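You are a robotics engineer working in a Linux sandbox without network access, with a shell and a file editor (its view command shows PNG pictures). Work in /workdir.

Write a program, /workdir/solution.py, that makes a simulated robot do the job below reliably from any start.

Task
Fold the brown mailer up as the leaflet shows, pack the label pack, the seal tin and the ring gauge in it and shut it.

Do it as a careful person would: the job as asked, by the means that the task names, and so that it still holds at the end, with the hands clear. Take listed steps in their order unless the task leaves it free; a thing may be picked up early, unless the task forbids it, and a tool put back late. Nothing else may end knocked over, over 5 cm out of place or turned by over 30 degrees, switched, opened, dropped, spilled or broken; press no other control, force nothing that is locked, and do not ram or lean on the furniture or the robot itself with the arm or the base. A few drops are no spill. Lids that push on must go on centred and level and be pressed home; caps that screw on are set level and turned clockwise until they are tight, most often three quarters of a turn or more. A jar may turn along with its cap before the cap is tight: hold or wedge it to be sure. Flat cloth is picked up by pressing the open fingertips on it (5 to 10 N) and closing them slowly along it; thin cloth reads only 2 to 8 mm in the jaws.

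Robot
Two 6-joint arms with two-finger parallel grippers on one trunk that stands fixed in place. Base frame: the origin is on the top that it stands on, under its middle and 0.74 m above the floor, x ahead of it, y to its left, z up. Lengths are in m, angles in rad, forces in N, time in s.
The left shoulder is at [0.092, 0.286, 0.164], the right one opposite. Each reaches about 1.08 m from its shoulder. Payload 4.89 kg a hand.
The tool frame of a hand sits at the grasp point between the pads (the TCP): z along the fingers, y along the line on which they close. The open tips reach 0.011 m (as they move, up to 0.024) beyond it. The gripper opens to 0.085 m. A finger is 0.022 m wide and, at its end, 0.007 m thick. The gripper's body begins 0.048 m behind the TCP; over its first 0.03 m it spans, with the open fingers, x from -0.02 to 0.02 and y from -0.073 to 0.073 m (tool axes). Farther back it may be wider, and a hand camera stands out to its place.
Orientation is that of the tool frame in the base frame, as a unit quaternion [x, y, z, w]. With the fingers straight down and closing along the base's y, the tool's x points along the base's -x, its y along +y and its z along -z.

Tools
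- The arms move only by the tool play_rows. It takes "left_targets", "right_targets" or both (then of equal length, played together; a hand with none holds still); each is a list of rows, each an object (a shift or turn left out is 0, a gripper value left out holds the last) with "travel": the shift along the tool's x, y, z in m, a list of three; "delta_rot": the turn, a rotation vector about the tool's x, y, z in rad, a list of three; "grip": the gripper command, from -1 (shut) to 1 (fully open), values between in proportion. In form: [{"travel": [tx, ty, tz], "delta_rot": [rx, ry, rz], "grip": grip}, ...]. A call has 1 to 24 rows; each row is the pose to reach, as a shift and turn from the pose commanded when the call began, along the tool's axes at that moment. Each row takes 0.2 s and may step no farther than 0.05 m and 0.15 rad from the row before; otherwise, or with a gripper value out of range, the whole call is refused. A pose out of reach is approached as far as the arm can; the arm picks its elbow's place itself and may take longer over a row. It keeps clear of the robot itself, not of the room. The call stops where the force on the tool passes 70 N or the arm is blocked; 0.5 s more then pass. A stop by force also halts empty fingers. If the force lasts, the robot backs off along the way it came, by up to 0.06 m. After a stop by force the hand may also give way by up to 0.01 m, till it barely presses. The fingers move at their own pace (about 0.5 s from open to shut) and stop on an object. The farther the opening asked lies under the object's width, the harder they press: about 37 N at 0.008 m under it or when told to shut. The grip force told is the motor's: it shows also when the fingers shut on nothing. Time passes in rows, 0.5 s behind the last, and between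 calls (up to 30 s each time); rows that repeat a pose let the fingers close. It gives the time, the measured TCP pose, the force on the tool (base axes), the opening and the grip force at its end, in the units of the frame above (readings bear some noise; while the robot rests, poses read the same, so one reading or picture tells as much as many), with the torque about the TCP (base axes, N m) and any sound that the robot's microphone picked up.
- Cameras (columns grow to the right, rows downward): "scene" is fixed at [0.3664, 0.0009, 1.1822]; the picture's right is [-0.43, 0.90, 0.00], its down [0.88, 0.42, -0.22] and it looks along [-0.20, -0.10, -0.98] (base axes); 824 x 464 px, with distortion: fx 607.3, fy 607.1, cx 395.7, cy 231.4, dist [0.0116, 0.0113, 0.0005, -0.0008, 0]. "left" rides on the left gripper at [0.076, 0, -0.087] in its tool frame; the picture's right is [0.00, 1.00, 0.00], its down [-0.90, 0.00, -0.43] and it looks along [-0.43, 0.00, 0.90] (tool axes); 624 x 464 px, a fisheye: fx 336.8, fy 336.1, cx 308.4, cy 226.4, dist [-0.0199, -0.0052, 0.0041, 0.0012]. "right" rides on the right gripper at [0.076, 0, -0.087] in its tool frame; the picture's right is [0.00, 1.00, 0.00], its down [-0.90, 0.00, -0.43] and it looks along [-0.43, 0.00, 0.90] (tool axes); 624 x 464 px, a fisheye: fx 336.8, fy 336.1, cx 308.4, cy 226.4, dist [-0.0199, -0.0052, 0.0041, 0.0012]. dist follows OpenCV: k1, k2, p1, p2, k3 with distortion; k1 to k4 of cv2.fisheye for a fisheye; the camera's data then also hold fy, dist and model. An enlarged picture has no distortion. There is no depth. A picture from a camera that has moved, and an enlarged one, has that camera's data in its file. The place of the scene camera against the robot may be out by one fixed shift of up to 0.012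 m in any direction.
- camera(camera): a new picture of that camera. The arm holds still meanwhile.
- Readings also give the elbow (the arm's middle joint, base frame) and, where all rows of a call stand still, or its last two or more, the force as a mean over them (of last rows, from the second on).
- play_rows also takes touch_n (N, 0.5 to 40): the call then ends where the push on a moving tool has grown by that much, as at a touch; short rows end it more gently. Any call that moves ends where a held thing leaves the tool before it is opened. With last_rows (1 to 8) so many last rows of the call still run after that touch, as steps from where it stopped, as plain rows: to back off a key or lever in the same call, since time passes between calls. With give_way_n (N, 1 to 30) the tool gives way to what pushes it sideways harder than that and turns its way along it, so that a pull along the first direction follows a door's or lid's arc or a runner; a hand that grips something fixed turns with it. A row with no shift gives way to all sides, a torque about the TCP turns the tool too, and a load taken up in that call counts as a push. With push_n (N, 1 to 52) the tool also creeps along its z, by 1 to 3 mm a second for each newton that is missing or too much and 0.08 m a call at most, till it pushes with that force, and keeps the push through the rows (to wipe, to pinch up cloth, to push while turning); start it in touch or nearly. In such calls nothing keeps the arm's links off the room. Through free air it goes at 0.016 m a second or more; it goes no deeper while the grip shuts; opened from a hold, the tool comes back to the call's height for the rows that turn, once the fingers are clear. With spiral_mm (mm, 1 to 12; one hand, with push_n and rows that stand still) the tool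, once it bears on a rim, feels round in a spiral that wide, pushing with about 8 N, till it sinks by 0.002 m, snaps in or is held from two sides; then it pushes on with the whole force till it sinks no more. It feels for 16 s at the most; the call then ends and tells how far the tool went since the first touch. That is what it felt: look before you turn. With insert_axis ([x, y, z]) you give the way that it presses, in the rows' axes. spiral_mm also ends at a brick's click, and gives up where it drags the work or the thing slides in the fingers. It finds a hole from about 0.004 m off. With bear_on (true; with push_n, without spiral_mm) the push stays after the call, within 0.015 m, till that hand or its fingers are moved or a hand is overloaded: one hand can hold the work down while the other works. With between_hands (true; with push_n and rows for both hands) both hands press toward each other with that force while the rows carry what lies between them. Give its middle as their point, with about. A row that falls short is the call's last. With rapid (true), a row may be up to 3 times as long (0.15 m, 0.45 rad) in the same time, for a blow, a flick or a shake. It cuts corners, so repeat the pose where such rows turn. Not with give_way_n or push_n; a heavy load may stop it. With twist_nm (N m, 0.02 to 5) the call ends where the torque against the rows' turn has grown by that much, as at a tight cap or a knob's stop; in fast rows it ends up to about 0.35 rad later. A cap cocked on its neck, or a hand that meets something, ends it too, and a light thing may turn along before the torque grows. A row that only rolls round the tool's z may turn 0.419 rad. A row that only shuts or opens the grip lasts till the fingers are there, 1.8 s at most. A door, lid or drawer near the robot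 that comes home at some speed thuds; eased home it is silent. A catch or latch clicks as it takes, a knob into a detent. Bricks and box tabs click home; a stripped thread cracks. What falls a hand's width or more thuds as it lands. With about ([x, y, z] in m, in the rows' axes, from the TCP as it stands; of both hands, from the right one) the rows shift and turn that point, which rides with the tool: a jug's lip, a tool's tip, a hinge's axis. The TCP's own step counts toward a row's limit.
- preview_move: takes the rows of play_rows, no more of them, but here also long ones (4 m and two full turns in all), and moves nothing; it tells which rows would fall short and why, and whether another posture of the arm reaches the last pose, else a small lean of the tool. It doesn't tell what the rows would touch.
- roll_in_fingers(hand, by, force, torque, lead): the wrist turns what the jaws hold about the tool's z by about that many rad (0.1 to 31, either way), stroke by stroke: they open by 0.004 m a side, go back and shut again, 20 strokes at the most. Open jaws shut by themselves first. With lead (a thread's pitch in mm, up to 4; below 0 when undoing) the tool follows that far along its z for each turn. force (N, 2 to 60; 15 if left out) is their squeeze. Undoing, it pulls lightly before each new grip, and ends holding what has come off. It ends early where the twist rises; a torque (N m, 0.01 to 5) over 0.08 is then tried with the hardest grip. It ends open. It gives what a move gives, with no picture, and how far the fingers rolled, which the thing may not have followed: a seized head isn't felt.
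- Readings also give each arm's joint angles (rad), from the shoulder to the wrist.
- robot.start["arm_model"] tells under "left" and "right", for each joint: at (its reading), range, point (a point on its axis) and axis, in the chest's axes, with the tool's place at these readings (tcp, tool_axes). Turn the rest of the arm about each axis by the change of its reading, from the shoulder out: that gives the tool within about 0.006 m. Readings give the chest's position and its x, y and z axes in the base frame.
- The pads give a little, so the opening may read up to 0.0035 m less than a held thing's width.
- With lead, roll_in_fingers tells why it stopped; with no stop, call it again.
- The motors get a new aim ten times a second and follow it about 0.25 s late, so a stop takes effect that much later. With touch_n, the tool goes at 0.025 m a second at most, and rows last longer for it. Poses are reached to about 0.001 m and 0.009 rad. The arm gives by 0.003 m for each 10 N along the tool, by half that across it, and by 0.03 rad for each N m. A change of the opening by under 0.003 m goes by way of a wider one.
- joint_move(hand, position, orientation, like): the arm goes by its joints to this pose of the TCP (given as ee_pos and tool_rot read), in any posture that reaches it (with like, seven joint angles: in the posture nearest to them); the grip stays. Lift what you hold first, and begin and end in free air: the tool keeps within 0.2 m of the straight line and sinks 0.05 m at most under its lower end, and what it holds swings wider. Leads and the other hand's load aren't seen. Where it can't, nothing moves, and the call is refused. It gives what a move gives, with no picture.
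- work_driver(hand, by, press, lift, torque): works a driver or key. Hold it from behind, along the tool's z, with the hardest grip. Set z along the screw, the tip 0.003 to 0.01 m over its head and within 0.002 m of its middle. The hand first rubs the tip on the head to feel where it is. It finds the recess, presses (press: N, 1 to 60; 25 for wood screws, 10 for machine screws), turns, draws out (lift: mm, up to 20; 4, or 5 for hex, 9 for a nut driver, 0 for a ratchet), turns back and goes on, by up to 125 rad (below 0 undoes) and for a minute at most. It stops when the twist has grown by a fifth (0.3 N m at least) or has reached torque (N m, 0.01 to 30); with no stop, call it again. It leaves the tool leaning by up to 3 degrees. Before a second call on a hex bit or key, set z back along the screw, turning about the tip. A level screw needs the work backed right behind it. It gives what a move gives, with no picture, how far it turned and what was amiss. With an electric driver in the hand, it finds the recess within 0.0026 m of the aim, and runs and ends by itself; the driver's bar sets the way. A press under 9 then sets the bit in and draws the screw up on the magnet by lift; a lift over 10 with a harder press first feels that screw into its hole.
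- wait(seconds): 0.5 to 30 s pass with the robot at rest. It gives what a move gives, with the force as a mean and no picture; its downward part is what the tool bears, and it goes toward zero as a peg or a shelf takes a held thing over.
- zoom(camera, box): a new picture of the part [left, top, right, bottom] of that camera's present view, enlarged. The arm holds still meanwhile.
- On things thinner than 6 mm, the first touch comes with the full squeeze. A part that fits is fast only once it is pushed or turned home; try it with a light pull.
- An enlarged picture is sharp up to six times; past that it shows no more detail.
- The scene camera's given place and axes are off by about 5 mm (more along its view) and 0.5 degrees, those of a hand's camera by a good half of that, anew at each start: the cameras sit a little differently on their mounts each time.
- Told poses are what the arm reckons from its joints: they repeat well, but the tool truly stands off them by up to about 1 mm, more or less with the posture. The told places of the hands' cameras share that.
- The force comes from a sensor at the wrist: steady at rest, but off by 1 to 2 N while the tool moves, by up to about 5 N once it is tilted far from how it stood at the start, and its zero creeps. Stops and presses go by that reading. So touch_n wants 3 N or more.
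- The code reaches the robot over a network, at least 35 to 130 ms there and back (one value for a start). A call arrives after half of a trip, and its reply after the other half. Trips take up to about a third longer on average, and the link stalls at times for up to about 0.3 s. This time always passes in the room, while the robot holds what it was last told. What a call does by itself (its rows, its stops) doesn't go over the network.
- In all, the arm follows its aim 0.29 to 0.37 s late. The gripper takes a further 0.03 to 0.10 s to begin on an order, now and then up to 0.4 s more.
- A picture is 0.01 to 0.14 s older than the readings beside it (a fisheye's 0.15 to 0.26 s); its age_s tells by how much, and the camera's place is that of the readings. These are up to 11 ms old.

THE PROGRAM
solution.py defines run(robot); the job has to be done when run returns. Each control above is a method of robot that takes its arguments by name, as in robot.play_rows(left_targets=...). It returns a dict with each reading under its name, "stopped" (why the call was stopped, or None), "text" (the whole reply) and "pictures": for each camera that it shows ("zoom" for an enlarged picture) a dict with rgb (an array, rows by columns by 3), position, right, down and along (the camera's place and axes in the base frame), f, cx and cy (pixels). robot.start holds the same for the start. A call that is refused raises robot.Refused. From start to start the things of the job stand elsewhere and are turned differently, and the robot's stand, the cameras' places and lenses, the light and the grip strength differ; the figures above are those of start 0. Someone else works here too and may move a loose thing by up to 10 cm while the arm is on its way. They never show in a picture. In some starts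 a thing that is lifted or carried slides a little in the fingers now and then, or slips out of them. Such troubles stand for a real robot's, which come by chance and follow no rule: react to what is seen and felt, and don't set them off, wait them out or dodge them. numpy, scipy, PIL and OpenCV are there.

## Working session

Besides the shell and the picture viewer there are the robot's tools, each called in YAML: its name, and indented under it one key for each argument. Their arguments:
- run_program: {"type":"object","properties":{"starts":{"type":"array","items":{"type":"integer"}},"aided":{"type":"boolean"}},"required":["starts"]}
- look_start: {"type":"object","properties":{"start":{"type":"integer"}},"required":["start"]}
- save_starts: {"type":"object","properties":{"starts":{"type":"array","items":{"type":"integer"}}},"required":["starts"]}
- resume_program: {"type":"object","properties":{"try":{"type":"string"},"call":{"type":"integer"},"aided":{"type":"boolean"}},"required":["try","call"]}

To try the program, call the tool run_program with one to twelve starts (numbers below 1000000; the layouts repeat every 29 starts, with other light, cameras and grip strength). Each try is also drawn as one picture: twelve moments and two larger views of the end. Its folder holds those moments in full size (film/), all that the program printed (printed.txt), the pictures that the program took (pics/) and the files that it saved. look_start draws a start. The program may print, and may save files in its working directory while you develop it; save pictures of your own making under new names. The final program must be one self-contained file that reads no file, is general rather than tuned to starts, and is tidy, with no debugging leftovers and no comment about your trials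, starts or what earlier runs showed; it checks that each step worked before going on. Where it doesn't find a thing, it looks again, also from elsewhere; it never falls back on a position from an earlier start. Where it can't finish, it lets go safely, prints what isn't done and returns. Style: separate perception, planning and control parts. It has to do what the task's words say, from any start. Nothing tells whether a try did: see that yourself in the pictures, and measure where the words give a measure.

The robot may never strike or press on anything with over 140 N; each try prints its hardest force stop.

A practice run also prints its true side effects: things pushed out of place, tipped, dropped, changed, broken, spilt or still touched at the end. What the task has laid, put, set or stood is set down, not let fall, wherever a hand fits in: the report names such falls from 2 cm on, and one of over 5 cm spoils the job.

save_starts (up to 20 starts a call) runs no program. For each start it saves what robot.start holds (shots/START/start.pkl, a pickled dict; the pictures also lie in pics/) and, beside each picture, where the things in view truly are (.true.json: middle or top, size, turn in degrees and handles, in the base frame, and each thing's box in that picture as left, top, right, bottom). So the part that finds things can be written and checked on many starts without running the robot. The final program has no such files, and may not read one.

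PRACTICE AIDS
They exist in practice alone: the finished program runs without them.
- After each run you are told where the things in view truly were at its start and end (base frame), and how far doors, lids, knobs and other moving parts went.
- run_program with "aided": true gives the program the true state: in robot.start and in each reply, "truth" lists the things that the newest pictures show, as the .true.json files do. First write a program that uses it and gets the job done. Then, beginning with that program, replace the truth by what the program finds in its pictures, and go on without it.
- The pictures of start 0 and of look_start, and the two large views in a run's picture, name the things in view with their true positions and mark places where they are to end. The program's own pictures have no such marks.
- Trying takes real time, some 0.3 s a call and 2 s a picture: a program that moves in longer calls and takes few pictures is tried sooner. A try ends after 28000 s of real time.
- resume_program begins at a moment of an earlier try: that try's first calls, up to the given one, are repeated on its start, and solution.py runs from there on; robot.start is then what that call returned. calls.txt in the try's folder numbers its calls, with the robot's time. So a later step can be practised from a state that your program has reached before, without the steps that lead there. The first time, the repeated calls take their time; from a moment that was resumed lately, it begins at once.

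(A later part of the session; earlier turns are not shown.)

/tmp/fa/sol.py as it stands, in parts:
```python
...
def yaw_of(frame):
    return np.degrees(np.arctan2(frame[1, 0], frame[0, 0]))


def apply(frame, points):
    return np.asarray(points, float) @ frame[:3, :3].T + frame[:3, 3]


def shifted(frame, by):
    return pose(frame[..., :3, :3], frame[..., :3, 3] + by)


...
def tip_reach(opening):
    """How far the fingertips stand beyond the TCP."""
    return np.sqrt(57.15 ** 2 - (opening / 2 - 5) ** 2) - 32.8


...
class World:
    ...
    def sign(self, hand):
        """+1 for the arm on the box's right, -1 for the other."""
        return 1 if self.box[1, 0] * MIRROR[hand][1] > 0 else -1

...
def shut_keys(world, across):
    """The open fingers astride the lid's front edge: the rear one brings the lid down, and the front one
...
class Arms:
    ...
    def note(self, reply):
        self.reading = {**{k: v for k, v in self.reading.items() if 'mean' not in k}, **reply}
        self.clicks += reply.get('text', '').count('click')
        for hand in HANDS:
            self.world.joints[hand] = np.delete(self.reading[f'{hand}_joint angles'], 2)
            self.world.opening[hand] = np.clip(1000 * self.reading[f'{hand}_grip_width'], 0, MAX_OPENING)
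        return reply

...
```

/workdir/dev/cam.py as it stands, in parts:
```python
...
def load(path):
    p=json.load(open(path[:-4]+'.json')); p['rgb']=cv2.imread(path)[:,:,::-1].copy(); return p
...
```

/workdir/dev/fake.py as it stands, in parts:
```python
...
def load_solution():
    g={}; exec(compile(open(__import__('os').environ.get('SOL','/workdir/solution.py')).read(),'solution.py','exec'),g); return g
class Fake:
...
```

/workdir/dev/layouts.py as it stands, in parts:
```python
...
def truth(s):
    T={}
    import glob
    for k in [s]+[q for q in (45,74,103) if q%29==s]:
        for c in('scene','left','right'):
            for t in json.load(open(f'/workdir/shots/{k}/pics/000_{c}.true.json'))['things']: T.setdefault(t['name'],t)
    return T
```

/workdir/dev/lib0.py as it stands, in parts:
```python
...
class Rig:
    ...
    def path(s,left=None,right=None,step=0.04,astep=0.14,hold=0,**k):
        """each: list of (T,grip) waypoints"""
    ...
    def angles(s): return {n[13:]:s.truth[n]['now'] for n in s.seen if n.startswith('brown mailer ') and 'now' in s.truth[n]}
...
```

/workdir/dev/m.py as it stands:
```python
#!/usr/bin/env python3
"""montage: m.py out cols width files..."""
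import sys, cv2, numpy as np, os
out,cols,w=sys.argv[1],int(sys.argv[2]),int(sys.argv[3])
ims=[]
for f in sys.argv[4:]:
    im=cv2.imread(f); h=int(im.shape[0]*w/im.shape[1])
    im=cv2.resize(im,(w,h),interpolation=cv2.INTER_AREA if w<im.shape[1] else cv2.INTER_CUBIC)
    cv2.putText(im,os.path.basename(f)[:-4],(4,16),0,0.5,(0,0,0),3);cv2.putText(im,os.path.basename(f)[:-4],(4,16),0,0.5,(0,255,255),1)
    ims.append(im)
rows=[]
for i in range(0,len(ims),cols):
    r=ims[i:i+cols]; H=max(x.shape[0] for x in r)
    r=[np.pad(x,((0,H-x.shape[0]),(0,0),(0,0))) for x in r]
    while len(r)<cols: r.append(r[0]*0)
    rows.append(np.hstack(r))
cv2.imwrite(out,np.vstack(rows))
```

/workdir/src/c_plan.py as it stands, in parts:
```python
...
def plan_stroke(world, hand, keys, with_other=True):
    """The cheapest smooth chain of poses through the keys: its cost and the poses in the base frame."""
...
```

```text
                                                                                                                                                                                                                                                                                                                                                                                                                                                                                                                                                                                                                                                                                                                                                                                                                                                                                                                                                                                                                                                                                                                                                                                                                                                                                                                                                                                                                                                                                                                                        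                                                                                                                                                                                                                                                                                                                                                                                                                                    
BRIEF 19:ftlx4 last 19 folding the lid
```

```bash
cd /workdir
tail -8 /tmp/ps.log; pkill -f "sleep 120"; grep -v '^ *$' runs/038_start5/printed.txt | cut -c1-150
```

```text
 5068  0.0 bash /dev/fd/3
Mem:            3984         288        3785          13          69        3696
16:20:02
  RSS %CPU CMD
13384  0.2 /process_api --firecracker-init --addr 0.0.0.0:2024 --max-ws-buffer-size 32768 --block-lo
 5068  0.0 bash /dev/fd/3
Mem:            3984         287        3787          13          66        3696
  places [374. -40.] [374. -40.]
== 0 folding the front wall 28
40 71s table 0.4 F [7,1,29] [0,1,2] 
42 75s edge 5.2 F [7,2,29] [-2,-14,0] 
43 76s start F [8,2,29] [-4,-10,0] fw=29
44 78s drop F [8,2,29] [0,0,0] fw=8
46 81s edge 6.0 F [7,3,29] [-2,-11,1] 
47 84s lifted F [7,3,29] [-1,-6,3] fw=57
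55 102s after F [1,5,1] [-1,0,0] fw=64
== 1 folding the back wall 55
59 114s slid F [-1,2,-1] [0,0,0] 
66 132s tipped F [0,-2,-1] [-2,7,31] fw=45 bw=65 low=2 box [ 0 32 53] 1 66
70 141s down F [-1,2,1] [0,0,-1] fw=64 bw=28
79 158s after F [-2,4,1] [0,7,27] low=0
== 2 folding the back wall 79
91 197s over F [0,2,8] [0,2,25] bw=138 lid=-5 lbe=-5 llw=-13 rbe=-5 box [ 1 -3  2] -1 0
96 209s after F [-1,4,2] [0,3,26] bw=80 lid=0 lbe=-1 llw=-1 rbe=-1
== 3 folding the front wall 96
105 237s over F [-1,2,7] [0,2,26] fw=141 lfe=-9 rfe=-9
109 244s after F [-1,4,1] [-1,4,26] fw=84 lfe=-1 rfe=-1
== 4 sliding the mailer 109
109 244s after F [-1,4,1] [-1,4,26] 
== 5 folding the right back ear 109
114 267s over F [0,2,1] [0,2,25] bw=72 rbe=156 box [ 0 -3  2] 0 0
119 277s after F [-1,4,1] [0,2,25] rbe=93
== 6 folding the right front ear 119
122 295s over F [1,2,1] [0,1,25] fw=80 rfe=153
126 302s after F [-2,4,2] [0,1,25] rfe=90
== 7 folding the left back ear 126
136 335s over F [-1,5,25] [-1,0,1] bw=69 lbe=163 box [-1 -6  2] 1 0
140 341s after F [0,5,24] [-1,0,0] lbe=97
== 8 folding the left front ear 140
143 359s over F [0,3,24] [-1,1,0] fw=77 lfe=164 box [0 5 2] -2 0
147 366s after F [0,3,24] [-1,0,0] lfe=97
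== 9 folding the right outer wall 153
159 391s tipped F [0,1,0] [-1,0,2] fw=89 row=53 box [42  1 82] 0 56
168 406s after F [-1,4,1] [-1,0,0] fw=84 row=26
== 10 locking the right outer wall 168
173 421s upright F [-1,3,1] [0,1,0] bw=90
176 433s rolling F [0,2,2] [-2,0,0] row=90 rwt=91 riw=11
177 436s rolled F [-10,6,29] [-2,0,1] rbe=90 rwt=81 riw=87 box [-1 -2  2] 0 0
178 437s pinch 17.5 F [-9,7,29] [-2,0,0] rwt=78 riw=91 box [ 0 -2  2] 0 0
locking the right outer wall: the side wall sticks
189 456s after F [-2,4,0] [-1,0,0] rwt=75 riw=104
== 11 folding the left outer wall 189
195 475s tipped F [2,5,-2] [-1,0,0] fw=89 box [-42   0  81] 0 56
204 490s after F [-2,4,1] [-1,-1,0] bw=83 low=26 rwt=77 riw=103
== 12 locking the left outer wall 204
208 499s upright F [0,2,0] [-1,-1,1] bw=89 lid=2 box [-1 -2  2] 0 0
212 513s rolling F [3,0,3] [-1,0,3] fw=84 low=90 lwt=91 liw=12 box [ 0 -2  2] 0 0
213 516s rolled F [-1,1,-1] [10,3,28] lfe=89 lbe=90 lwt=83 liw=84 box [-1 -2  2] 0 0
214 517s pinch 19.2 F [-2,0,-1] [10,3,29]  box [-1 -2  2] 0 0
locking the left outer wall: the side wall sticks
224 532s after F [-2,4,1] [-1,0,1] lwt=70 liw=109
== 13 packing the label pack 224
230 543s grip right 52.0 F [-1,4,1] [0,0,2] 
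235 556s felt 0.8 F [-1,4,2] [0,0,4] 
244 566s after F [-1,3,0] [-1,0,1] 
== 14 packing the seal tin 244
250 580s grip left 52.0 F [-1,1,0] [-1,0,1] 
254 589s felt 0.0 F [1,3,9] [-1,0,1] 
264 606s after F [-1,5,1] [-1,0,1] 
== 15 packing the ring gauge 264
270 620s grip left 51.2 F [3,2,-1] [-1,0,1] 
277 637s felt 1.7 F [-1,3,2] [-1,0,1] 
286 648s after F [-1,5,1] [-1,0,0] 
== 16 folding the right lid wing 286
295 682s over F [1,1,1] [-3,1,1] lid=1 tf=2 liw=65 rlw=154 box [-1 -4  2] 0 0
305 699s after F [-1,4,1] [-1,0,1] lfe=88 low=51 lwt=48 rlw=92
== 17 folding the left lid wing 305
312 726s over F [3,1,0] [-2,0,0] bw=87 llw=155 lwt=50 box [ 0 -5  2] 0 0
321 739s after F [-1,5,2] [-1,0,1] llw=99 low=42
== 18 folding the tuck flap 321
  # 327 play_rows heard: click, click
333 774s tucked F [1,3,25] [-5,-1,5] bw=83 lid=6 tf=103 llw=92 rwt=80 riw=99 box [ 0 -2  2] 0 0
339 786s after F [2,2,24] [-1,0,2] lid=1 tf=60
== 19 folding the lid 339
  # 342 play_rows stopped in row 22 (right hand): the force on the tool passed its limit at 74 N (the readings are from after the stop); the commanded
folding the lid: the right hand was stopped: stopped in row 22 (right hand): the force on the tool passed its limit at 74 N (the readings are from aft
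  # 343 play_rows stopped in row 5 (right hand): the held thing left the tool; the commanded pose is now the measured one
folding the lid: the right hand has no room at pose 8 of 19
folding the lid: the right hand has no room at pose 8 of 19
folding the lid: the right hand has no room at pose 8 of 19
355 816s after F [1,1,1] [-1,0,1] bw=90 lid=-1 tf=37 box [0 0 2] 0 8
Giving up: folding the lid did not work. Not done: shut the mailer
BRIEF 4:stmx0 19:ftlx4 last 19 folding the lid
```

```bash
cd /workdir; for s in 1 7 9 16 23 26; do echo "### $s"; grep -v '^ *$' runs/038_start$s/printed.txt | sed -n '/folding the [a-z]* outer wall/,/packing the label/p' | grep -v '^==' | uniq | cut -c1-120 | head -22; done
```

```text
### 1
161 371s tipped F [0,0,0] [0,-1,-1] fw=89 low=53 box [-41   0  82] 0 56
170 386s after F [0,0,0] [1,-2,-1] fw=85 bw=69 low=26
175 399s upright F [0,1,0] [1,-1,0] bw=90 box [ 1 -2  2] 0 0
178 412s rolling F [1,1,1] [0,-1,1] low=90 lwt=93 liw=10 box [ 2 -2  2] 0 0
179 414s rolled F [-1,1,2] [1,0,8] lbe=90 lwt=70 liw=106 box [-1 -3  2] 0 0
  # 180 play_rows stopped in row 1 (right hand): the held thing left the tool; the commanded pose is now the measured on
181 416s pinch 9.1 F [0,0,1] [0,-1,0] liw=110 box [ 0 -2  2] 0 0
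193 434s top F [-1,1,-2] [0,0,14] lid=6 tf=-5 lwt=61 liw=119 box [ 0 11  2] 0 0
203 451s after F [0,0,0] [1,0,-1] tf=1 box [  0   0 182] 0 17
  # 205 play_rows heard: thud, thud, thud
folding the right outer wall: the right hand does not have the card
folding the right outer wall: the right hand has no room at the front wall
229 486s after F [0,0,0] [-1,1,0]  box [   0    0 -738] 0 0
Giving up: folding the right outer wall did not work. Not done: fold the mailer up; pack the label pack; pack the seal t
BRIEF 4:stmx0 11:ftrowx4 last 11 folding the right outer wall
### 7
158 379s tipped F [0,0,0] [-3,-2,3] fw=89 row=53 box [42  0 81] 0 56
167 394s after F [-1,-2,0] [-1,1,-1] fw=85 row=26
172 408s upright F [-1,-2,0] [0,0,0] bw=90
175 420s rolling F [-1,-1,2] [0,0,0] row=90 rwt=93 riw=10 box [-1 -2  2] 0 0
176 423s rolled F [-13,3,21] [4,-1,-1] rwt=88 riw=78 box [ 1 -3  2] 0 0
177 424s pinch 20.3 F [-12,2,21] [5,-1,-1] rwt=85 riw=81 box [ 1 -3  2] 0 0
locking the right outer wall: the side wall sticks
188 444s after F [-2,-2,0] [0,1,0] rwt=76 riw=103
194 463s tipped F [-4,0,1] [0,0,0] fw=89 bw=83 box [-42   0  81] 0 56
203 478s after F [-1,-2,0] [-1,1,-1] low=26
208 491s upright F [0,0,1] [-1,1,-1] bw=89 lid=2 rwt=78 riw=101 box [-1 -2  2] 0 0
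212 505s rolling F [1,0,1] [-1,-1,2] low=90 lwt=93 liw=10 box [ 1 -2  2] 1 0
213 507s rolled F [-4,-1,-1] [8,1,17] lbe=90 lwt=83 liw=85 box [-2 -3  2] 0 0
214 508s pinch 20.0 F [-4,0,0] [8,1,17]  box [-2 -3  2] 0 0
locking the left outer wall: the side wall sticks
225 528s after F [-1,-2,0] [-1,1,-1] fw=85 lwt=77 liw=102
### 9
185 442s tipped F [0,0,0] [1,-5,2] fw=89 row=53 box [41  0 82] 0 56
194 458s after F [-1,0,0] [-1,0,-1] fw=86 row=26
199 471s upright F [-1,0,-1] [0,1,1] bw=90
202 483s rolling F [-1,0,2] [-1,0,2] row=90 rwt=92 riw=10
203 486s rolled F [-10,6,30] [-1,0,0] rfe=89 rbe=90 rwt=79 riw=90
  # 204 play_rows heard: click, click
204 488s pinch 9.6 F [-2,2,23] [-1,0,1] rwt=81 riw=99 box [ 0 -2  2] 0 0
216 510s after F [-1,0,0] [-2,1,0] 
222 528s tipped F [1,-2,2] [0,1,1] fw=89 box [-42   0  82] 0 56
231 543s after F [-1,0,-1] [-1,1,0] low=26
236 555s upright F [0,2,1] [-2,0,0] 
240 569s rolling F [0,0,1] [0,-1,1] low=90 lwt=93 liw=10 box [ 2 -1  2] 1 0
241 571s rolled F [-3,0,0] [11,3,22] lfe=89 lbe=90 lwt=82 liw=86 box [ 0 -2  2] 0 0
242 572s pinch 19.1 F [-3,0,0] [11,3,22]  box [ 0 -2  2] 0 0
locking the left outer wall: the side wall sticks
253 592s after F [-1,0,-1] [-1,1,0] lwt=70 liw=109
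### 16
213 484s tipped F [0,2,0] [0,0,-1] fw=89 low=53 box [-42   0  82] 0 56
222 500s after F [1,0,-2] [-4,-1,1] fw=86 low=26
227 514s upright F [0,0,0] [-4,-1,1] bw=91
230 526s rolling F [3,0,4] [-2,-1,2] bw=84 tf=5 low=90 lwt=90 liw=15 box [  7 -19   4] 0 2
231 529s rolled F [-2,-1,-2] [11,3,24] lwt=83 liw=85 box [  0 -20   2] 0 0
232 530s pinch 19.3 F [-2,-1,-2] [10,3,24]  box [  0 -20   2] 0 0
locking the left outer wall: the side wall sticks
243 550s after F [1,0,-1] [-3,0,1] tf=1 lwt=69 liw=109
249 569s tipped F [0,1,0] [1,2,-1] low=86 lwt=57 liw=79 box [40  0 79] 0 55
258 585s after F [0,0,-1] [-3,-1,0] fw=84 lfe=88 lbe=86 low=51 lwt=49 liw=61 row=27
263 598s upright F [1,0,-2] [0,0,-1] bw=90
267 611s rolling F [1,-1,3] [-2,0,0] row=90 rwt=90 riw=13 box [-2 -2  2] 0 0
268 614s rolled F [-11,2,24] [2,-1,-1] rfe=89 rbe=90 rwt=87 riw=79 box [ 0 -3  2] 0 0
269 615s pinch 20.9 F [-11,2,24] [3,-1,-1]  box [ 0 -3  2] 0 0
locking the right outer wall: the side wall sticks
280 634s after F [0,-1,-1] [-3,0,1] low=49 rwt=70 riw=109
### 23
183 417s tipped F [-1,-1,-3] [-1,0,0] fw=89 low=52 box [-41   0  82] 0 56
192 432s after F [0,3,0] [-1,0,0] fw=86 low=26
197 446s upright F [-1,1,0] [-1,0,0] bw=90
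200 458s rolling F [1,0,0] [-1,0,1] low=90 lwt=92 liw=11
201 461s rolled F [2,0,3] [-2,1,7] lwt=69 liw=106 box [-1 -3  2] 0 0
202 467s pinch 9.2 F [0,0,0] [-1,1,15] lwt=72 liw=109 box [ 0 -3  2] 0 0
210 479s top F [0,2,-3] [-1,-4,6] lid=13 tf=-4 box [ 1  0 11] 0 9
220 496s after F [-3,1,0] [-1,0,-1] lid=5 tf=1 box [  0   0 176] 0 9
  # 222 play_rows heard: thud, thud, thud
folding the right outer wall: the right hand does not have the card
folding the right outer wall: the right hand has no room at the front wall
246 531s after F [2,-1,0] [1,1,0]  box [   0    0 -738] 0 0
Giving up: folding the right outer wall did not work. Not done: fold the mailer up; pack the label pack; pack the seal t
BRIEF 5:stmx0 12:ftrowx4 last 12 folding the right outer wall
### 26
173 410s tipped F [0,0,0] [2,-2,3] fw=89 row=53 box [41  0 82] 0 56
182 426s after F [0,1,0] [0,2,-2] fw=86 row=26
187 439s upright F [0,2,0] [0,1,1] bw=91
190 452s rolling F [1,1,2] [-2,0,1] row=90 rwt=93 riw=10 box [ 0 -3  2] 0 0
191 454s rolled F [-9,5,22] [0,0,0] rbe=89 rwt=81 riw=87 box [ 1 -4  2] 0 0
  # 192 play_rows heard: click, click
192 456s pinch 9.2 F [-4,4,21] [0,0,0] riw=100 box [ 0 -3  2] 0 0
204 477s after F [0,1,0] [-1,2,-2] 
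210 495s tipped F [0,0,2] [-1,0,0] fw=89 box [-42  -1  81] 0 56
219 511s after F [1,1,1] [-1,2,-2] low=26
224 522s upright F [1,2,3] [-1,2,-2] lid=2 box [ 1 -3  2] 0 0
228 536s rolling F [2,1,4] [0,0,2] low=90 lwt=93 liw=11 box [ 1 -3  2] 0 0
  # 229 play_rows heard: click, click
229 538s rolled F [-1,0,2] [1,-1,0] lfe=90 lbe=90 lwt=81 liw=100 box [ 0 -4  2] 0 0
230 540s pinch 9.2 F [-1,0,3] [1,0,1]  box [ 0 -4  2] 0 0
242 560s after F [0,1,1] [0,2,-2] 
```

```bash
cd /workdir; grep -v '^ *$' runs/033_start6/printed.txt | cut -c1-140; sed -n '/def roll_side/,/def hold_tuck/p' bak/e_skills_old.py; sed -n '/^def roll_keys/,/^def /p' bak/e_skills_old.py | tail -14
```

```text
==  roll1 107
3 303s pinch 2.9 F [0,0,0] [0,1,1] fw=86 bw=77 lfe=90 lbe=88 rfe=93 rbe=96 row=26
4 306s upright F [0,0,0] [-1,1,0] bw=91
6 310s step F [1,0,0] [-2,0,1] 
7 311s step F [1,0,0] [-1,0,1] row=36 rwt=2 riw=2
8 312s step F [1,0,0] [-1,0,0] row=45 rwt=4 riw=4
9 314s step F [1,0,0] [-1,0,0] row=54 rwt=6 riw=6
11 320s step F [1,1,3] [-3,1,3] rfe=91 row=88 rwt=98 riw=20
  # 12 play_rows stopped in row 2 (left hand): the held thing left the tool; the commanded pose is now the measured one
13 322s step F [0,0,2] [0,0,1] row=90 riw=38
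14 323s step F [0,1,2] [-1,1,1] rbe=94 riw=61
15 324s step F [-2,0,11] [3,0,-1] rbe=90 rwt=73 riw=99 box [ 1 -1  2] 1 0
16 330s pinch 9.1 F [1,1,9] [1,1,0] riw=105
  # 17 play_rows heard: click, click
17 332s down F [0,1,15] [0,1,0] rwt=81 riw=99
20 334s open F [0,0,0] [0,0,0] 
23 337s rest F [0,0,0] [0,0,-1] 
==  tip2 130
27 349s pinch 2.9 F [0,0,0] [0,1,0] fw=89
29 357s tipped F [1,-1,-1] [0,1,1]  box [-42   0  81] 0 56
32 363s rest F [0,0,0] [-1,1,0] low=26
==  roll2 139
35 370s pinch 2.9 F [0,0,0] [0,0,0] 
36 371s upright F [0,0,0] [-1,0,0] 
39 376s step F [0,0,0] [-1,1,0] 
40 377s step F [1,0,0] [-1,1,0] low=36 lwt=2 liw=2
41 378s step F [1,0,0] [-2,1,0] low=45 lwt=4 liw=3
42 380s step F [1,0,0] [-1,1,0] low=52 lwt=7 liw=7
44 386s step F [1,0,0] [-2,-1,3] low=88 lwt=98 liw=19
45 387s step F [-1,0,0] [0,0,1] low=90 liw=38
46 388s step F [0,0,0] [1,0,1] liw=58
47 389s step F [-2,0,0] [6,1,13] lwt=75 liw=96
48 390s pinch 9.1 F [-1,0,0] [0,1,12] lwt=72 liw=109
  # 49 play_rows heard: click, click
49 392s down F [-1,0,0] [-1,3,16] lwt=81 liw=99
51 394s open F [0,0,0] [-1,0,0] 
54 397s rest F [0,0,-1] [-2,-1,0] 
54 397s end F [0,0,-1] [-2,-1,0] 
    def roll_side(self, worker, side):
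        world, arms, holder, sign = self.world, self.arms, OTHER[worker], SIDES[side]
        upright = world.imagine(angles={'back wall': 91})
        keys = roll_keys(upright, side)
        poses = plan_stroke(upright, worker, keys, with_other=False)[1]
        swept = upright.imagine(joints={worker: joints_for(worker, np.array(poses))[0]})
        held, found = self.plan_pinch(holder, 'tuck flap', [swept, world], (0, 20, 40))
        self.pinch(holder, found, 76)
        arms.move(holder, [between(found, held, 0.5), held], 40, stay=1)
        world.angles.update(upright.angles); self.log('upright')
        arms.travel(worker, poses[0], keys[0].opening)
        stops = [(at, key.opening) for at, key in zip(poses, keys)]
        for stop in stops[1:5]:
            arms.move(worker, [stop], 50); self.log('step')
        arms.move(worker, stops[5:-4], 50)
        for stop in stops[-4:]:
            arms.move(worker, [stop], 50); self.log('step')
        arms.grip(worker, 0); self.log('pinch', world.opening[worker])
        arms.nudge(worker, -3 * UP, 8, stay=2); self.log('down'); snap(self)
        arms.grip(worker, 26); self.log('open')
        world.angles.update(keys[-1].angles)
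        arms.nudge(worker, -75 * arms.aim[worker][:3, 2], 100)
        rotation = arms.aim[worker][:3, :3]
        top = tip_places((world.box[:3, :3].T @ rotation)[None], np.array([sign * 90.0, -10, 71]), UP)[0]
        self.hold(worker, pose(rotation, apply(world.box, top)), 18); self.log('top')
        self.let_go(); self.log('off')
        self.unpinch(holder); self.log('rest')

    def pack(self, hand, name, layer):
        for _ in range(5):
            try:
                return self.set_down(hand, name, *self.pick(hand, name, layer))
            except Slipped as trouble:
                print(trouble)
                self.world.loads.pop(hand, None)
                self.arms.nudge(hand, 30 * UP, 80); self.look()

    def pick(self, hand, name, layer):
        world, arms = self.world, self.arms
        targets = world.box @ pose([turn(UP, 90), turn(UP, 270)], (0, 3, CARD + layer * THING_HEIGHT))
        for _ in range(4):
            lay = world.things[name]
            _, pick, place, grasp = plan_carry(world, hand, name, targets); print('  grasp', tell(world, pick), tell(world, place), round(_, 1))
            arms.travel(hand, shifted(pick, 40 * UP), 82)
            self.eyes.things()
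            if apart(lay, world.things[name])[0] < 2:
                break
        unloaded = arms.force(hand)
        arms.move(hand, [pick], 60, stay=1)
        arms.grip(hand, 0); self.log('grip', world.opening[hand])
        if abs(world.opening[hand] - SIZES[name][1]) > 4:
            arms.grip(hand, 82)
            raise Slipped(f'missed the {name}')
        del world.things[name]
        load = thing_spheres(name)
        world.loads[hand] = np.column_stack([apply(np.linalg.inv(grasp), load[:, :3]), load[:, 3]])
        arms.nudge(hand, 30 * UP, 80, stay=4); self.log('lifted', arms.force(hand) - unloaded)
        return place, grasp

    def set_down(self, hand, name, place, grasp):
        world, arms = self.world, self.arms

        def above(rise):
            return shifted(place, rise * UP - 0.3 * rise * place[:3, 2])
        arms.travel(hand, above(55))
        arms.move(hand, [above(25), shifted(place, 8 * UP)], 60, stay=2)
        unloaded = arms.force(hand)
        arms.move(hand, [shifted(place, 1.0 * UP)], 12, stay=2); self.log('down')
        self.log('felt', arms.press(hand, -UP, 2.5, unloaded))
        del world.loads[hand]
        arms.grip(hand, SIZES[name][1] + 12)
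        world.things[name] = place @ np.linalg.inv(grasp)
        arms.move(hand, [shifted(place, 15 * UP), above(60)], 70); self.log('free')

    def hold_rim(self, hand, scenes, newtons=26):
        """Press the erected box on the table by the top of a side wall, outside the lid's way."""
        sign = self.side_of(hand)
        side = 'right' if sign > 0 else 'left'
        rotations = leaning([(sign * x, y) for x in (5, 10, 15) for y in range(-20, 21, 10)], (0, 180))
        places = (sign * 99.0, -5, 70.5) - 24 * rotations[:, :, 2]
        key = Key(rotations, places, lean_cost(rotations, (sign * 12, 0), 2), 0, {}, family(f'{side} outer wall'))
        self.hold(hand, plan_fixed(hand, key, 'floor', scenes, False)[1][0], newtons)

    def fold_wing(self, worker):
        world, holder, sign = self.world, OTHER[worker], self.side_of(worker)
        crease = f"{'right' if sign > 0 else 'left'} lid wing"
        self.overfold(worker, crease, (126 * sign, 186), 152, 8)

    def hold_tuck(self, hand, scenes=(), spots=(30, 45)):
        places = (spot + (opening / 2 + thick) * outward + (beyond - tip_reach(opening)) * rotations[:, :, 2]
                  + np.outer(11 * abs(rotations[:, 2, 0]), UP) * (beyond == 0))
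        return Key(rotations, places, lean_cost(rotations, (sign * lean, -5), 3), opening, angles,
                   touching + ('deep',) * (roll > 130))
    start = world.angles[outer]
    keys = [key(start, 0, 64, 0, 30, 28, 15)._replace(touching=())]
    keys += [key(fold, 0, 64, opening, 10.5, 26, lean) for fold, opening, lean in zip(
        np.linspace(start, 90, 7), (0, 0, 0, 16, 32, 48, 64), (15, 15, 15, 10, 5, 0, 0))]
    keys += [key(90, roll, along, 64, thick) for roll, along, thick in (
        (20, 44, 10), (40, 44, 6), (65, 45, 5), (90, 47, 3), (105, 48, 0))]
    return keys + [key(90, roll, along, None, 0) for roll, along in ((120, 49), (140, 52), (160, 55), (180, 54))]


def shut_keys(world, across):
```

```bash
cd /workdir; sed -n '338,346p' runs/038_start5/calls.txt | cut -c1-200; for s in 7 9 16 26; do echo "### $s"; grep -v '^ *$' runs/038_start$s/printed.txt | sed -n '/packing the label/,$p' | grep -v -E '^(==|Giving|BRIEF)|grip|felt' | uniq | cut -c1-130 | tail -n 13; done; ls runs/038_start5/film
```

```text
338 785.6 s wait
339 785.7 s camera
340 791.6 s play_rows
341 793.7 s play_rows
342 798.7 s play_rows
343 800.2 s play_rows
344 801.2 s play_rows
345 802.3 s play_rows
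346 808.1 s play_rows
### 7
291 658s after F [-1,-2,0] [-1,1,-1] 
300 692s over F [1,-2,0] [-2,0,0] lid=0 tf=2 rlw=155 box [ 0 -3  2] 0 0
310 709s after F [-2,-2,0] [-1,2,0] rlw=92
317 737s over F [1,0,0] [-1,-1,-1] llw=155 box [ 0 -5  2] 1 0
326 750s after F [-1,-2,0] [-1,1,0] llw=92
  # 331 play_rows heard: click, click
338 784s tucked F [1,4,25] [-8,-1,6] lid=2 tf=103 rwt=81 riw=99
344 796s after F [1,2,24] [-1,1,-1] bw=87 tf=61
  # 347 play_rows heard: click, click | stopped in row 23 (right hand): the force on the tool passed its limit at 74 N (the readin
folding the lid: the right hand was stopped: stopped in row 23 (right hand): the force on the tool passed its limit at 74 N (the r
  # 348 play_rows stopped in row 5 (right hand): the held thing left the tool; the commanded pose is now the measured one
folding the lid: the right hand has no room at pose 8 of 19
361 828s after F [0,0,0] [-1,1,-1] bw=91 lid=8 tf=28 rwt=83 riw=96
### 9
298 685s after F [-1,-1,0] [-2,1,-1] 
321 734s after F [-1,0,-1] [-2,0,0] 
330 769s over F [1,-1,0] [-2,0,1] lid=-1 tf=2 rlw=154 box [-1 -3  2] 0 0
340 786s after F [-1,0,-1] [-2,1,0] rlw=92
348 819s over F [1,0,0] [-2,1,0] llw=154 liw=107 box [ 0 -2  2] 0 0
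358 835s after F [-1,-1,0] [-2,1,-1] llw=91
370 869s tucked F [1,3,24] [-4,-7,0] lid=3 tf=103 liw=65 box [ 0 -2  2] 0 0
376 881s after F [1,2,24] [-1,1,0] bw=87 tf=60
  # 379 play_rows stopped in row 23 (right hand): the force on the tool passed its limit at 73 N (the readings are from after the 
folding the lid: the right hand was stopped: stopped in row 23 (right hand): the force on the tool passed its limit at 73 N (the r
  # 380 play_rows stopped in row 5 (right hand): the held thing left the tool; the commanded pose is now the measured one
folding the lid: the right hand has no room at pose 8 of 19
391 909s after F [-1,0,1] [-1,2,0] bw=91 tf=35 box [0 0 2] 0 8
### 16
346 765s after F [1,0,-1] [-3,-1,1] 
355 800s over F [2,-1,-1] [-2,0,-1] bw=87 tf=3 rfe=88 rlw=156 row=51 rwt=49 riw=65 box [ 0 -7  2] 0 0
365 817s after F [1,0,-1] [-4,-1,1] rlw=96 row=42
372 847s over F [1,1,0] [-2,-1,0] bw=83 llw=155 low=51 rlw=93 box [ 2 -8  2] 0 0
381 860s after F [1,0,-1] [-3,0,1] tf=1 llw=97 low=44 rwt=47 riw=63
393 894s tucked F [3,2,23] [-7,0,3] fw=87 bw=85 lid=-3 tf=107 llw=93 rfe=95 rbe=97 rwt=54 riw=69 box [-1 -4  2] 2 0
399 906s after F [1,1,-1] [-3,-1,1] fw=85 bw=83 lid=2 tf=63 rfe=84 rbe=79 row=40 rwt=49 riw=64
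403 922s swung F [1,0,1] [-1,-1,-1] bw=87 tf=113 rbe=88 rwt=52 riw=66 box [  0 -42   2] 0 3
404 923s entered F [0,1,0] [-2,-3,26] bw=92 lid=11 tf=109 rwt=49 box [  1 -43   2] 0 0
folding the lid: the right arm fell short of its way
  # 407 play_rows heard: thud, thud
folding the lid: the right hand has no room at pose 7 of 19
417 943s after F [-1,0,0] [1,-3,2] lid=5 tf=94 row=39 rwt=52 box [   0    0 -644] 0 63
### 26
332 758s over F [2,1,0] [-2,0,-1] llw=154 box [ 1 -3  2] 1 0
342 774s after F [-1,2,0] [0,2,-2] llw=92
354 808s tucked F [1,5,27] [0,-1,-1] bw=89 tf=103
360 819s after F [1,4,27] [0,2,-3] tf=61
  # 363 play_rows stopped in row 24 (right hand): the held thing left the tool; the commanded pose is now the measured one
  # 364 play_rows stopped in row 5 (right hand): the held thing left the tool; the commanded pose is now the measured one
  # 366 play_rows stopped in row 3 (right hand): the held thing left the tool; the commanded pose is now the measured one
  # 368 play_rows stopped in row 2 (right hand): the held thing left the tool; the commanded pose is now the measured one
371 843s swung F [-4,0,25] [2,-7,7] lid=63 tf=-9 riw=98 box [-3 17  2] -6 0
372 845s entered F [-3,0,25] [-4,2,5] lid=77 tf=-18 box [-3 17  2] -6 0
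373 848s home F [-2,1,25] [0,2,2] lid=96 tf=-32 box [-3 17  2] -6 0
folding the lid: the right hand has no room at pose 3 of 19
394 891s after F [1,5,25] [-1,1,-3] bw=85 lid=60 tf=-1 liw=98
00_0s.png
01_37s.png
02_68s.png
03_107s.png
04_135s.png
05_197s.png
06_252s.png
07_359s.png
08_449s.png
09_618s.png
10_730s.png
11_817s.png
```

```bash
cd /workdir; sed -n '/^def shut_keys/,/^class /p;/    def fold_tuck/,$p' bak/e_skills_old.py | head -80; tail -12 runs/037_start6/solution.py | cut -c1-200
```

```text
def shut_keys(world, across):
    """The open fingers astride the lid's front edge: the rear one brings the lid down, and the front one
    folds the tuck flap in, so that it enters behind the front wall."""
    def key(lid, tuck, on_lid, on_tuck=None, lean=0, opening=MAX_OPENING, gap=0):
        angles = {'lid': lid, 'tuck flap': tuck}
        frames = panel_frames({**world.angles, **angles})
        rear = apply(frames['lid'], (across, 233 - on_lid, -gap))
        span = opening * turn((1, 0, 0), -lean) @ (0, -1, 0)
        if on_tuck:
            span = apply(frames['tuck flap'], (across, 233 + on_tuck, 0)) - rear
        opening = np.linalg.norm(span)
        y, x = span / opening, np.array([1.0, 0, 0])
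        rotations = np.array([turn(y, tilt) @ np.column_stack([x * flip, y * flip, np.cross(x, y)])
                              for tilt in range(-25, 26, 5) for flip in (1, -1)])
        z = rotations[:, :, 2]
        places = rear + span / 2 - tip_reach(opening) * z - 11 * abs(z[:, :1]) * np.cross(x, y)
        return Key(rotations, places, 12 * z[:, 0] ** 2, opening, angles, ('lid', 'tuck flap'))
    start, rest = world.angles['lid'], world.angles['tuck flap']
    return ([key(start, rest, 22, lean=25, gap=9)]
            + [key(lid, rest, on_lid, lean=lean) for lid, on_lid, lean in (
                (start, 22, 25), (12, 22, 25), (24, 24, 25), (36, 30, 20), (50, 38, 12))]
            + [key(lid, tuck, 38, on_tuck) for lid, tuck, on_tuck in (
                (50, rest, 42), (50, 78, 41), (50, 94, 40), (50, 108, 38), (50, 124, 36), (57, 123, 35),
                (64, 118, 32), (68, 114, 30))]
            + [key(lid, tuck, 36, lean=lean, opening=opening) for lid, tuck, lean, opening in (
                (69, 101, -17, 50), (72, 98, -3, 66), (80, 93, 0, 70), (87, 90, 0, 70), (93, 90, 0, 70))])


def grasp_pose(name, lean, flip):
    """The tool in a thing's frame: across its width, the wrist leaning along its length."""
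    rotation = leaning([(lean, 0)], (flip,))[0]
    height = 5 + 11 * abs(rotation[2, 0])
    return pose(rotation, UP * (height - 5 * rotation[2, 2]) - (tip_reach(SIZES[name][1]) - 5) * rotation[:, 2])


def plan_carry(world, hand, name, targets):
    """The cheapest grasp that suits both where a thing lies and one of the targets (its frames there).
    Returns the cost and the tool's poses for picking and for placing."""
    length, width = SIZES[name]
    lying = world.things[name] @ pose([turn(UP, yaw) for yaw in range(0, 360, 15 if length == width else 180)])
    best = (np.inf, None, None)
    for lean, flip in itertools.product(range(0, 41, 5), (0, 180)):
        grasp = grasp_pose(name, lean, flip)
        picks, places = lying @ grasp, targets @ grasp
        cost = sum(pose_costs(world, hand, shifted(picks, rise * UP), 82, ('table', name), False) for rise in (0, 40))
        more = sum(pose_costs(world, hand, shifted(places, rise * UP - 0.3 * rise * places[:, :3, 2]), width + 12,
                              ('table', 'floor', *SIZES), False) for rise in (0, 25, 55))
        swing = ((joints_for(hand, picks)[0][:, None] - joints_for(hand, places)[0]) ** 2).sum(-1)
        total = cost[:, None] + more + 0.2 * swing + lean / 20
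        i, j = np.unravel_index(total.argmin(), total.shape)
        best = min(best, (total[i, j], picks[i], places[j], grasp), key=lambda plan: plan[0])
    if np.isinf(best[0]):
        raise Failed(f'the {hand} hand cannot carry the {name}')
    return best


class Job:
    def fold_tuck(self, hand):
        world, arms = self.world, self.arms
        poses = self.plan_pinch(hand, 'tuck flap', self.sweep('tuck flap', np.linspace(0, 104, 9)), (0, 20, 40))
        self.pinch(hand, poses[0], 60)
        arms.move(hand, poses[1:], 60)
        arms.wait(8); self.log('tucked'); snap(self, 320, (0, 0, 110))
        arms.move(hand, poses[-2:-5:-1], 60)
        world.angles['tuck flap'] = 60
        self.unpinch(hand); self.log('rest')

    def shut(self, hand):
        world, arms = self.world, self.arms
        keys = shut_keys(world, -15 * self.side_of(hand))
        poses = plan_stroke(world, hand, keys)[1]
        arms.travel(hand, shifted(poses[0], -35 * poses[0][:3, 2]), MAX_OPENING)
        for k, (at, key) in enumerate(zip(poses, keys)):
            arms.move(hand, [(at, key.opening)], 35, stay=1); self.log('step', key.angles['lid'], round(key.angles['tuck flap']))
            if k in (10, 13): snap(self, 260)
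        arms.wait(15); self.log('held')
        arms.nudge(hand, 40 * UP, 40, stay=2); self.log('off')
        self.let_go()
        arms.wait(20); self.log('later')
        arms.wait(30); self.log('later'); snap(self, 260)
        ('ears2', lambda j: (j.let_go(), j.hold_side('right', [j.world]), j.fold_ear('left', 'front'), j.look(), j.fold_ear('left', 'back'), j.look(), j.let_go(), j.look(), snap(j))),
        ('tip1', lambda j: (j.park('left'), j.start_side('right', 'right'), j.look())),
        ('roll1', lambda j: (j.roll_side('left', 'right'), j.look())),
        ('tip2', lambda j: (j.park('right'), j.start_side('left', 'left'), j.look())),
        ('roll2', lambda j: (j.roll_side('right', 'left'), j.look())),
        ('pack1', lambda j: j.park('right')),
        ('wing1', lambda j: (j.hold_tuck('left'), j.fold_wing('right'), j.look(), j.unpinch('left'), j.park('left'))),
        ('wing2', lambda j: (j.hold_tuck('right'), j.fold_wing('left'), j.look(), j.unpinch('right'), j.park('right'))),
        ('tuck', lambda j: (j.hold_rim('left', [j.world] + [j.world.imagine(angles={'lid': a, 'tuck flap': 60}) for a in (25, 52)]), j.fold_tuck('right'), j.look())),
        ('shut', lambda j: j.shut('right')),
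    ], stop=None)
STATE = 'gASV/xUAAAAAAAB9lCiMBG5hbWWUjAVwYWNrMZSMBGNhbGyUS6iMA2JveJSMFm51bXB5Ll9jb3JlLm11bHRpYXJyYXmUjAxfcmVjb25zdHJ1Y3SUk5SMBW51bXB5lIwHbmRhcnJheZSTlEsAhZRDAWKUh5RSlChLAUsESwSGlGgIjAVkdHlwZZSTlIwCZji
```

```bash
cd /workdir; cat > dev/st.py <<'EOF'
"""load the solution and a saved state: from st import *; job=state('038_start5',19)"""
import sys,os,pickle; sys.path.insert(0,'/workdir/dev'); os.environ['OMP_NUM_THREADS']='1'
from fake import *
g=load_solution(); g['FAKE']=True; g['WHY']=True; globals().update({k:v for k,v in g.items() if not k.startswith('__')})
def state(run,n):
    S=pickle.load(open(f'/workdir/runs/{run}/states.pkl','rb'))[n]
    g['Eyes']=g['TruthEyes']; F=Fake(g,int(run.split('start')[1])%29); job=g['Job'](g['Spy'](F)); g['restore'](job,S); job.arms.note(F.state); return job
def ang(w): return {g['short'](k):round(v) for k,v in w.angles.items()}
EOF
cat > /tmp/t.py <<'EOF'
import sys; sys.path.insert(0,'/workdir/dev')
from st import *
for run,n in (('038_start5',19),('038_start26',19)):
    job=state(run,n); w=job.world; print(ang(w), w.box[:2,3], yaw_of(w.box), job.holding[0])
    keys=shut_keys(w,-15*w.sign('right')); poses=plan_stroke(w,'right',keys)[1]; n=0; last=shifted(poses[0], -35 * poses[0][:3, 2])
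    for k,T in zip(keys,poses):
        n+=len(job.arms.rows((last,0),[(T,0)],35)); last=T; L=np.linalg.inv(w.box)@T
        print(n,k.angles,round(k.opening),apply(L,[(0,s*k.opening/2,tip_reach(k.opening)) for s in(1,-1)]).round().tolist())
        if n>45: break
EOF
python3 /tmp/t.py; python3 dev/m.py view/a.png 2 700 runs/038_start5/film/11_817s.png runs/038_start26/film/11*.png
```

```text
{'f': 0, 'fw': 84, 'bw': 83, 'lid': 1, 'tf': 60, 'lfe': 88, 'lbe': 90, 'llw': 92, 'low': 42, 'lwt': 49, 'liw': 65, 'rfe': 90, 'rbe': 91, 'rlw': 91, 'row': 90, 'rwt': 80, 'riw': 99} [386. -39.] 89.99999999999999 left
  why the right hand has no room at pose 4 of 19 {'lid': 24, 'tuck flap': 60.3} reachable 22
     (-21,24|4) {'other': -0.5}
     (-21,24|-176) {'other': -0.5}
     (-26,23|6) {'other': -0.6}Traceback (most recent call last):
  File "/tmp/t.py", line 5, in <module>
    keys=shut_keys(w,-15*w.sign('right')); poses=plan_stroke(w,'right',keys)[1]; n=0; last=shifted(poses[0], -35 * poses[0][:3, 2])
                                                 ~~~~~~~~~~~^^^^^^^^^^^^^^^^
  File "solution.py", line 1644, in plan_stroke
    try: c, poses = _plan_stroke(world, hand, keys, with_other)
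                    ~~~~~~~~~~~~^^^^^^^^^^^^^^^^^^^^^^^^^^^^^^^
  File "solution.py", line 457, in plan_stroke
    raise Failed(f'the {hand} hand has no room at pose {number + 1} of {len(keys)}')
Failed: the right hand has no room at pose 4 of 19
```

View /workdir/view/a.png

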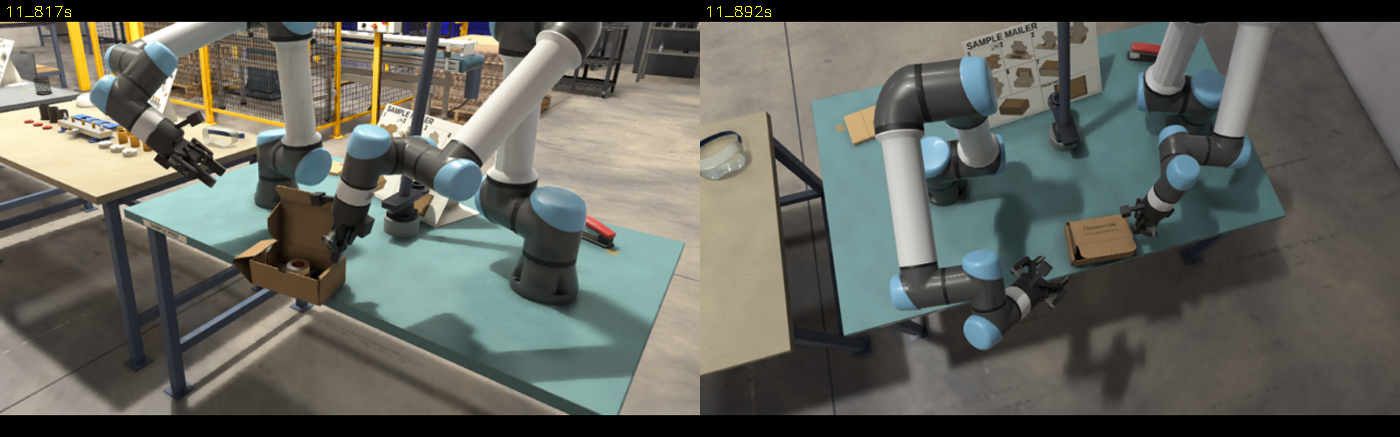

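```bash
cd /workdir; sed -i "s/poses=plan_stroke(w,'right',keys)\[1\]/job.arms.robot.r.put('left',job.holding[1]); job.arms.note(job.arms.robot.r.state); poses=plan_stroke(w,'right',keys,False)[1]/" /tmp/t.py; python3 /tmp/t.py; grep -n "plan\|fixed" runs/037_start6/printed.txt | head
```

```text
{'f': 0, 'fw': 84, 'bw': 83, 'lid': 1, 'tf': 60, 'lfe': 88, 'lbe': 90, 'llw': 92, 'low': 42, 'lwt': 49, 'liw': 65, 'rfe': 90, 'rbe': 91, 'rlw': 91, 'row': 90, 'rwt': 80, 'riw': 99} [386. -39.] 89.99999999999999 left
  plan right 9.8 (0,25|180) (0,20|180) (0,12|180) (0,15|180) (0,6|180) (0,-2|180) (0,-7|180) (0,-13|180) (0,-18|180) (0,-19|180) (0,-17|180) (5,-3|-180) (5,0|180)
5 {'lid': 1.2, 'tuck flap': 60.3} 85 [[15.0, 83.0, 154.0], [15.0, 6.0, 190.0]]
7 {'lid': 1.2, 'tuck flap': 60.3} 85 [[15.0, 74.0, 155.0], [15.0, -3.0, 191.0]]
10 {'lid': 12, 'tuck flap': 60.3} 85 [[15.0, 58.0, 155.0], [15.0, -19.0, 191.0]]
13 {'lid': 24, 'tuck flap': 60.3} 85 [[15.0, 40.0, 150.0], [15.0, -37.0, 186.0]]
17 {'lid': 36, 'tuck flap': 60.3} 85 [[15.0, 27.0, 138.0], [15.0, -53.0, 167.0]]
21 {'lid': 50, 'tuck flap': 60.3} 85 [[15.0, 16.0, 121.0], [15.0, -67.0, 139.0]]
23 {'lid': 50, 'tuck flap': 60.3} 71 [[15.0, 16.0, 121.0], [15.0, -52.0, 139.0]]
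25 {'lid': 50, 'tuck flap': 78} 63 [[15.0, 16.0, 121.0], [15.0, -47.0, 128.0]]
27 {'lid': 50, 'tuck flap': 94} 55 [[15.0, 16.0, 121.0], [15.0, -39.0, 119.0]]
28 {'lid': 50, 'tuck flap': 108} 47 [[15.0, 16.0, 121.0], [15.0, -30.0, 115.0]]
29 {'lid': 50, 'tuck flap': 124} 37 [[15.0, 16.0, 121.0], [15.0, -20.0, 113.0]]
31 {'lid': 57, 'tuck flap': 123} 38 [[15.0, 10.0, 115.0], [15.0, -26.0, 103.0]]
33 {'lid': 64, 'tuck flap': 118} 39 [[15.0, 5.0, 108.0], [15.0, -32.0, 95.0]]
34 {'lid': 68, 'tuck flap': 114} 40 [[15.0, 2.0, 104.0], [15.0, -36.0, 91.0]]
35 {'lid': 69, 'tuck flap': 101} 50 [[15.0, -0.0, 104.0], [15.0, -48.0, 89.0]]
38 {'lid': 72, 'tuck flap': 98} 66 [[15.0, -2.0, 101.0], [15.0, -68.0, 98.0]]
40 {'lid': 80, 'tuck flap': 93} 70 [[15.0, -6.0, 92.0], [15.0, -76.0, 92.0]]
42 {'lid': 87, 'tuck flap': 90} 70 [[15.0, -8.0, 83.0], [15.0, -78.0, 83.0]]
44 {'lid': 93, 'tuck flap': 90} 70 [[15.0, -9.0, 75.0], [15.0, -79.0, 75.0]]
{'f': 0, 'fw': 89, 'bw': 89, 'lid': 0, 'tf': 61, 'lfe': 90, 'lbe': 90, 'llw': 92, 'low': 90, 'lwt': 81, 'liw': 98, 'rfe': 90, 'rbe': 90, 'rlw': 92, 'row': 90, 'rwt': 81, 'riw': 99} [397.  -1.] 90.21361007106503 left
  plan right 10.4 (0,25|-180) (0,20|-180) (0,12|-180) (0,9|-180) (0,0|-180) (0,-7|-180) (0,-13|-180) (0,-18|-180) (0,-23|-180) (0,-24|-180) (0,-17|-180) (5,-3|-180) (5,0|-180)
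5 {'lid': -0.5, 'tuck flap': 60.6} 85 [[15.0, 71.0, 156.0], [15.0, -6.0, 192.0]]
7 {'lid': -0.5, 'tuck flap': 60.6} 85 [[15.0, 62.0, 156.0], [15.0, -15.0, 192.0]]
10 {'lid': 12, 'tuck flap': 60.6} 85 [[15.0, 43.0, 155.0], [15.0, -34.0, 191.0]]
13 {'lid': 24, 'tuck flap': 60.6} 85 [[15.0, 26.0, 148.0], [15.0, -51.0, 184.0]]
17 {'lid': 36, 'tuck flap': 60.6} 85 [[15.0, 14.0, 135.0], [15.0, -66.0, 164.0]]
21 {'lid': 50, 'tuck flap': 60.6} 85 [[15.0, 5.0, 117.0], [15.0, -78.0, 134.0]]
23 {'lid': 50, 'tuck flap': 60.6} 71 [[15.0, 5.0, 117.0], [15.0, -65.0, 128.0]]
25 {'lid': 50, 'tuck flap': 78} 63 [[15.0, 5.0, 117.0], [15.0, -58.0, 117.0]]
27 {'lid': 50, 'tuck flap': 94} 55 [[15.0, 5.0, 117.0], [15.0, -50.0, 110.0]]
28 {'lid': 50, 'tuck flap': 108} 47 [[15.0, 5.0, 117.0], [15.0, -41.0, 106.0]]
29 {'lid': 50, 'tuck flap': 124} 37 [[15.0, 5.0, 117.0], [15.0, -30.0, 105.0]]
31 {'lid': 57, 'tuck flap': 123} 38 [[15.0, -0.0, 110.0], [15.0, -35.0, 95.0]]
33 {'lid': 64, 'tuck flap': 118} 39 [[15.0, -5.0, 103.0], [15.0, -41.0, 87.0]]
34 {'lid': 68, 'tuck flap': 114} 40 [[15.0, -7.0, 98.0], [15.0, -44.0, 82.0]]
36 {'lid': 69, 'tuck flap': 101} 50 [[15.0, -10.0, 98.0], [15.0, -57.0, 83.0]]
39 {'lid': 72, 'tuck flap': 98} 66 [[15.0, -11.0, 95.0], [15.0, -77.0, 92.0]]
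41 {'lid': 80, 'tuck flap': 93} 70 [[15.0, -14.0, 85.0], [15.0, -84.0, 85.0]]
43 {'lid': 87, 'tuck flap': 90} 70 [[15.0, -15.0, 76.0], [15.0, -85.0, 76.0]]
45 {'lid': 93, 'tuck flap': 90} 70 [[15.0, -16.0, 69.0], [15.0, -86.0, 69.0]]
```

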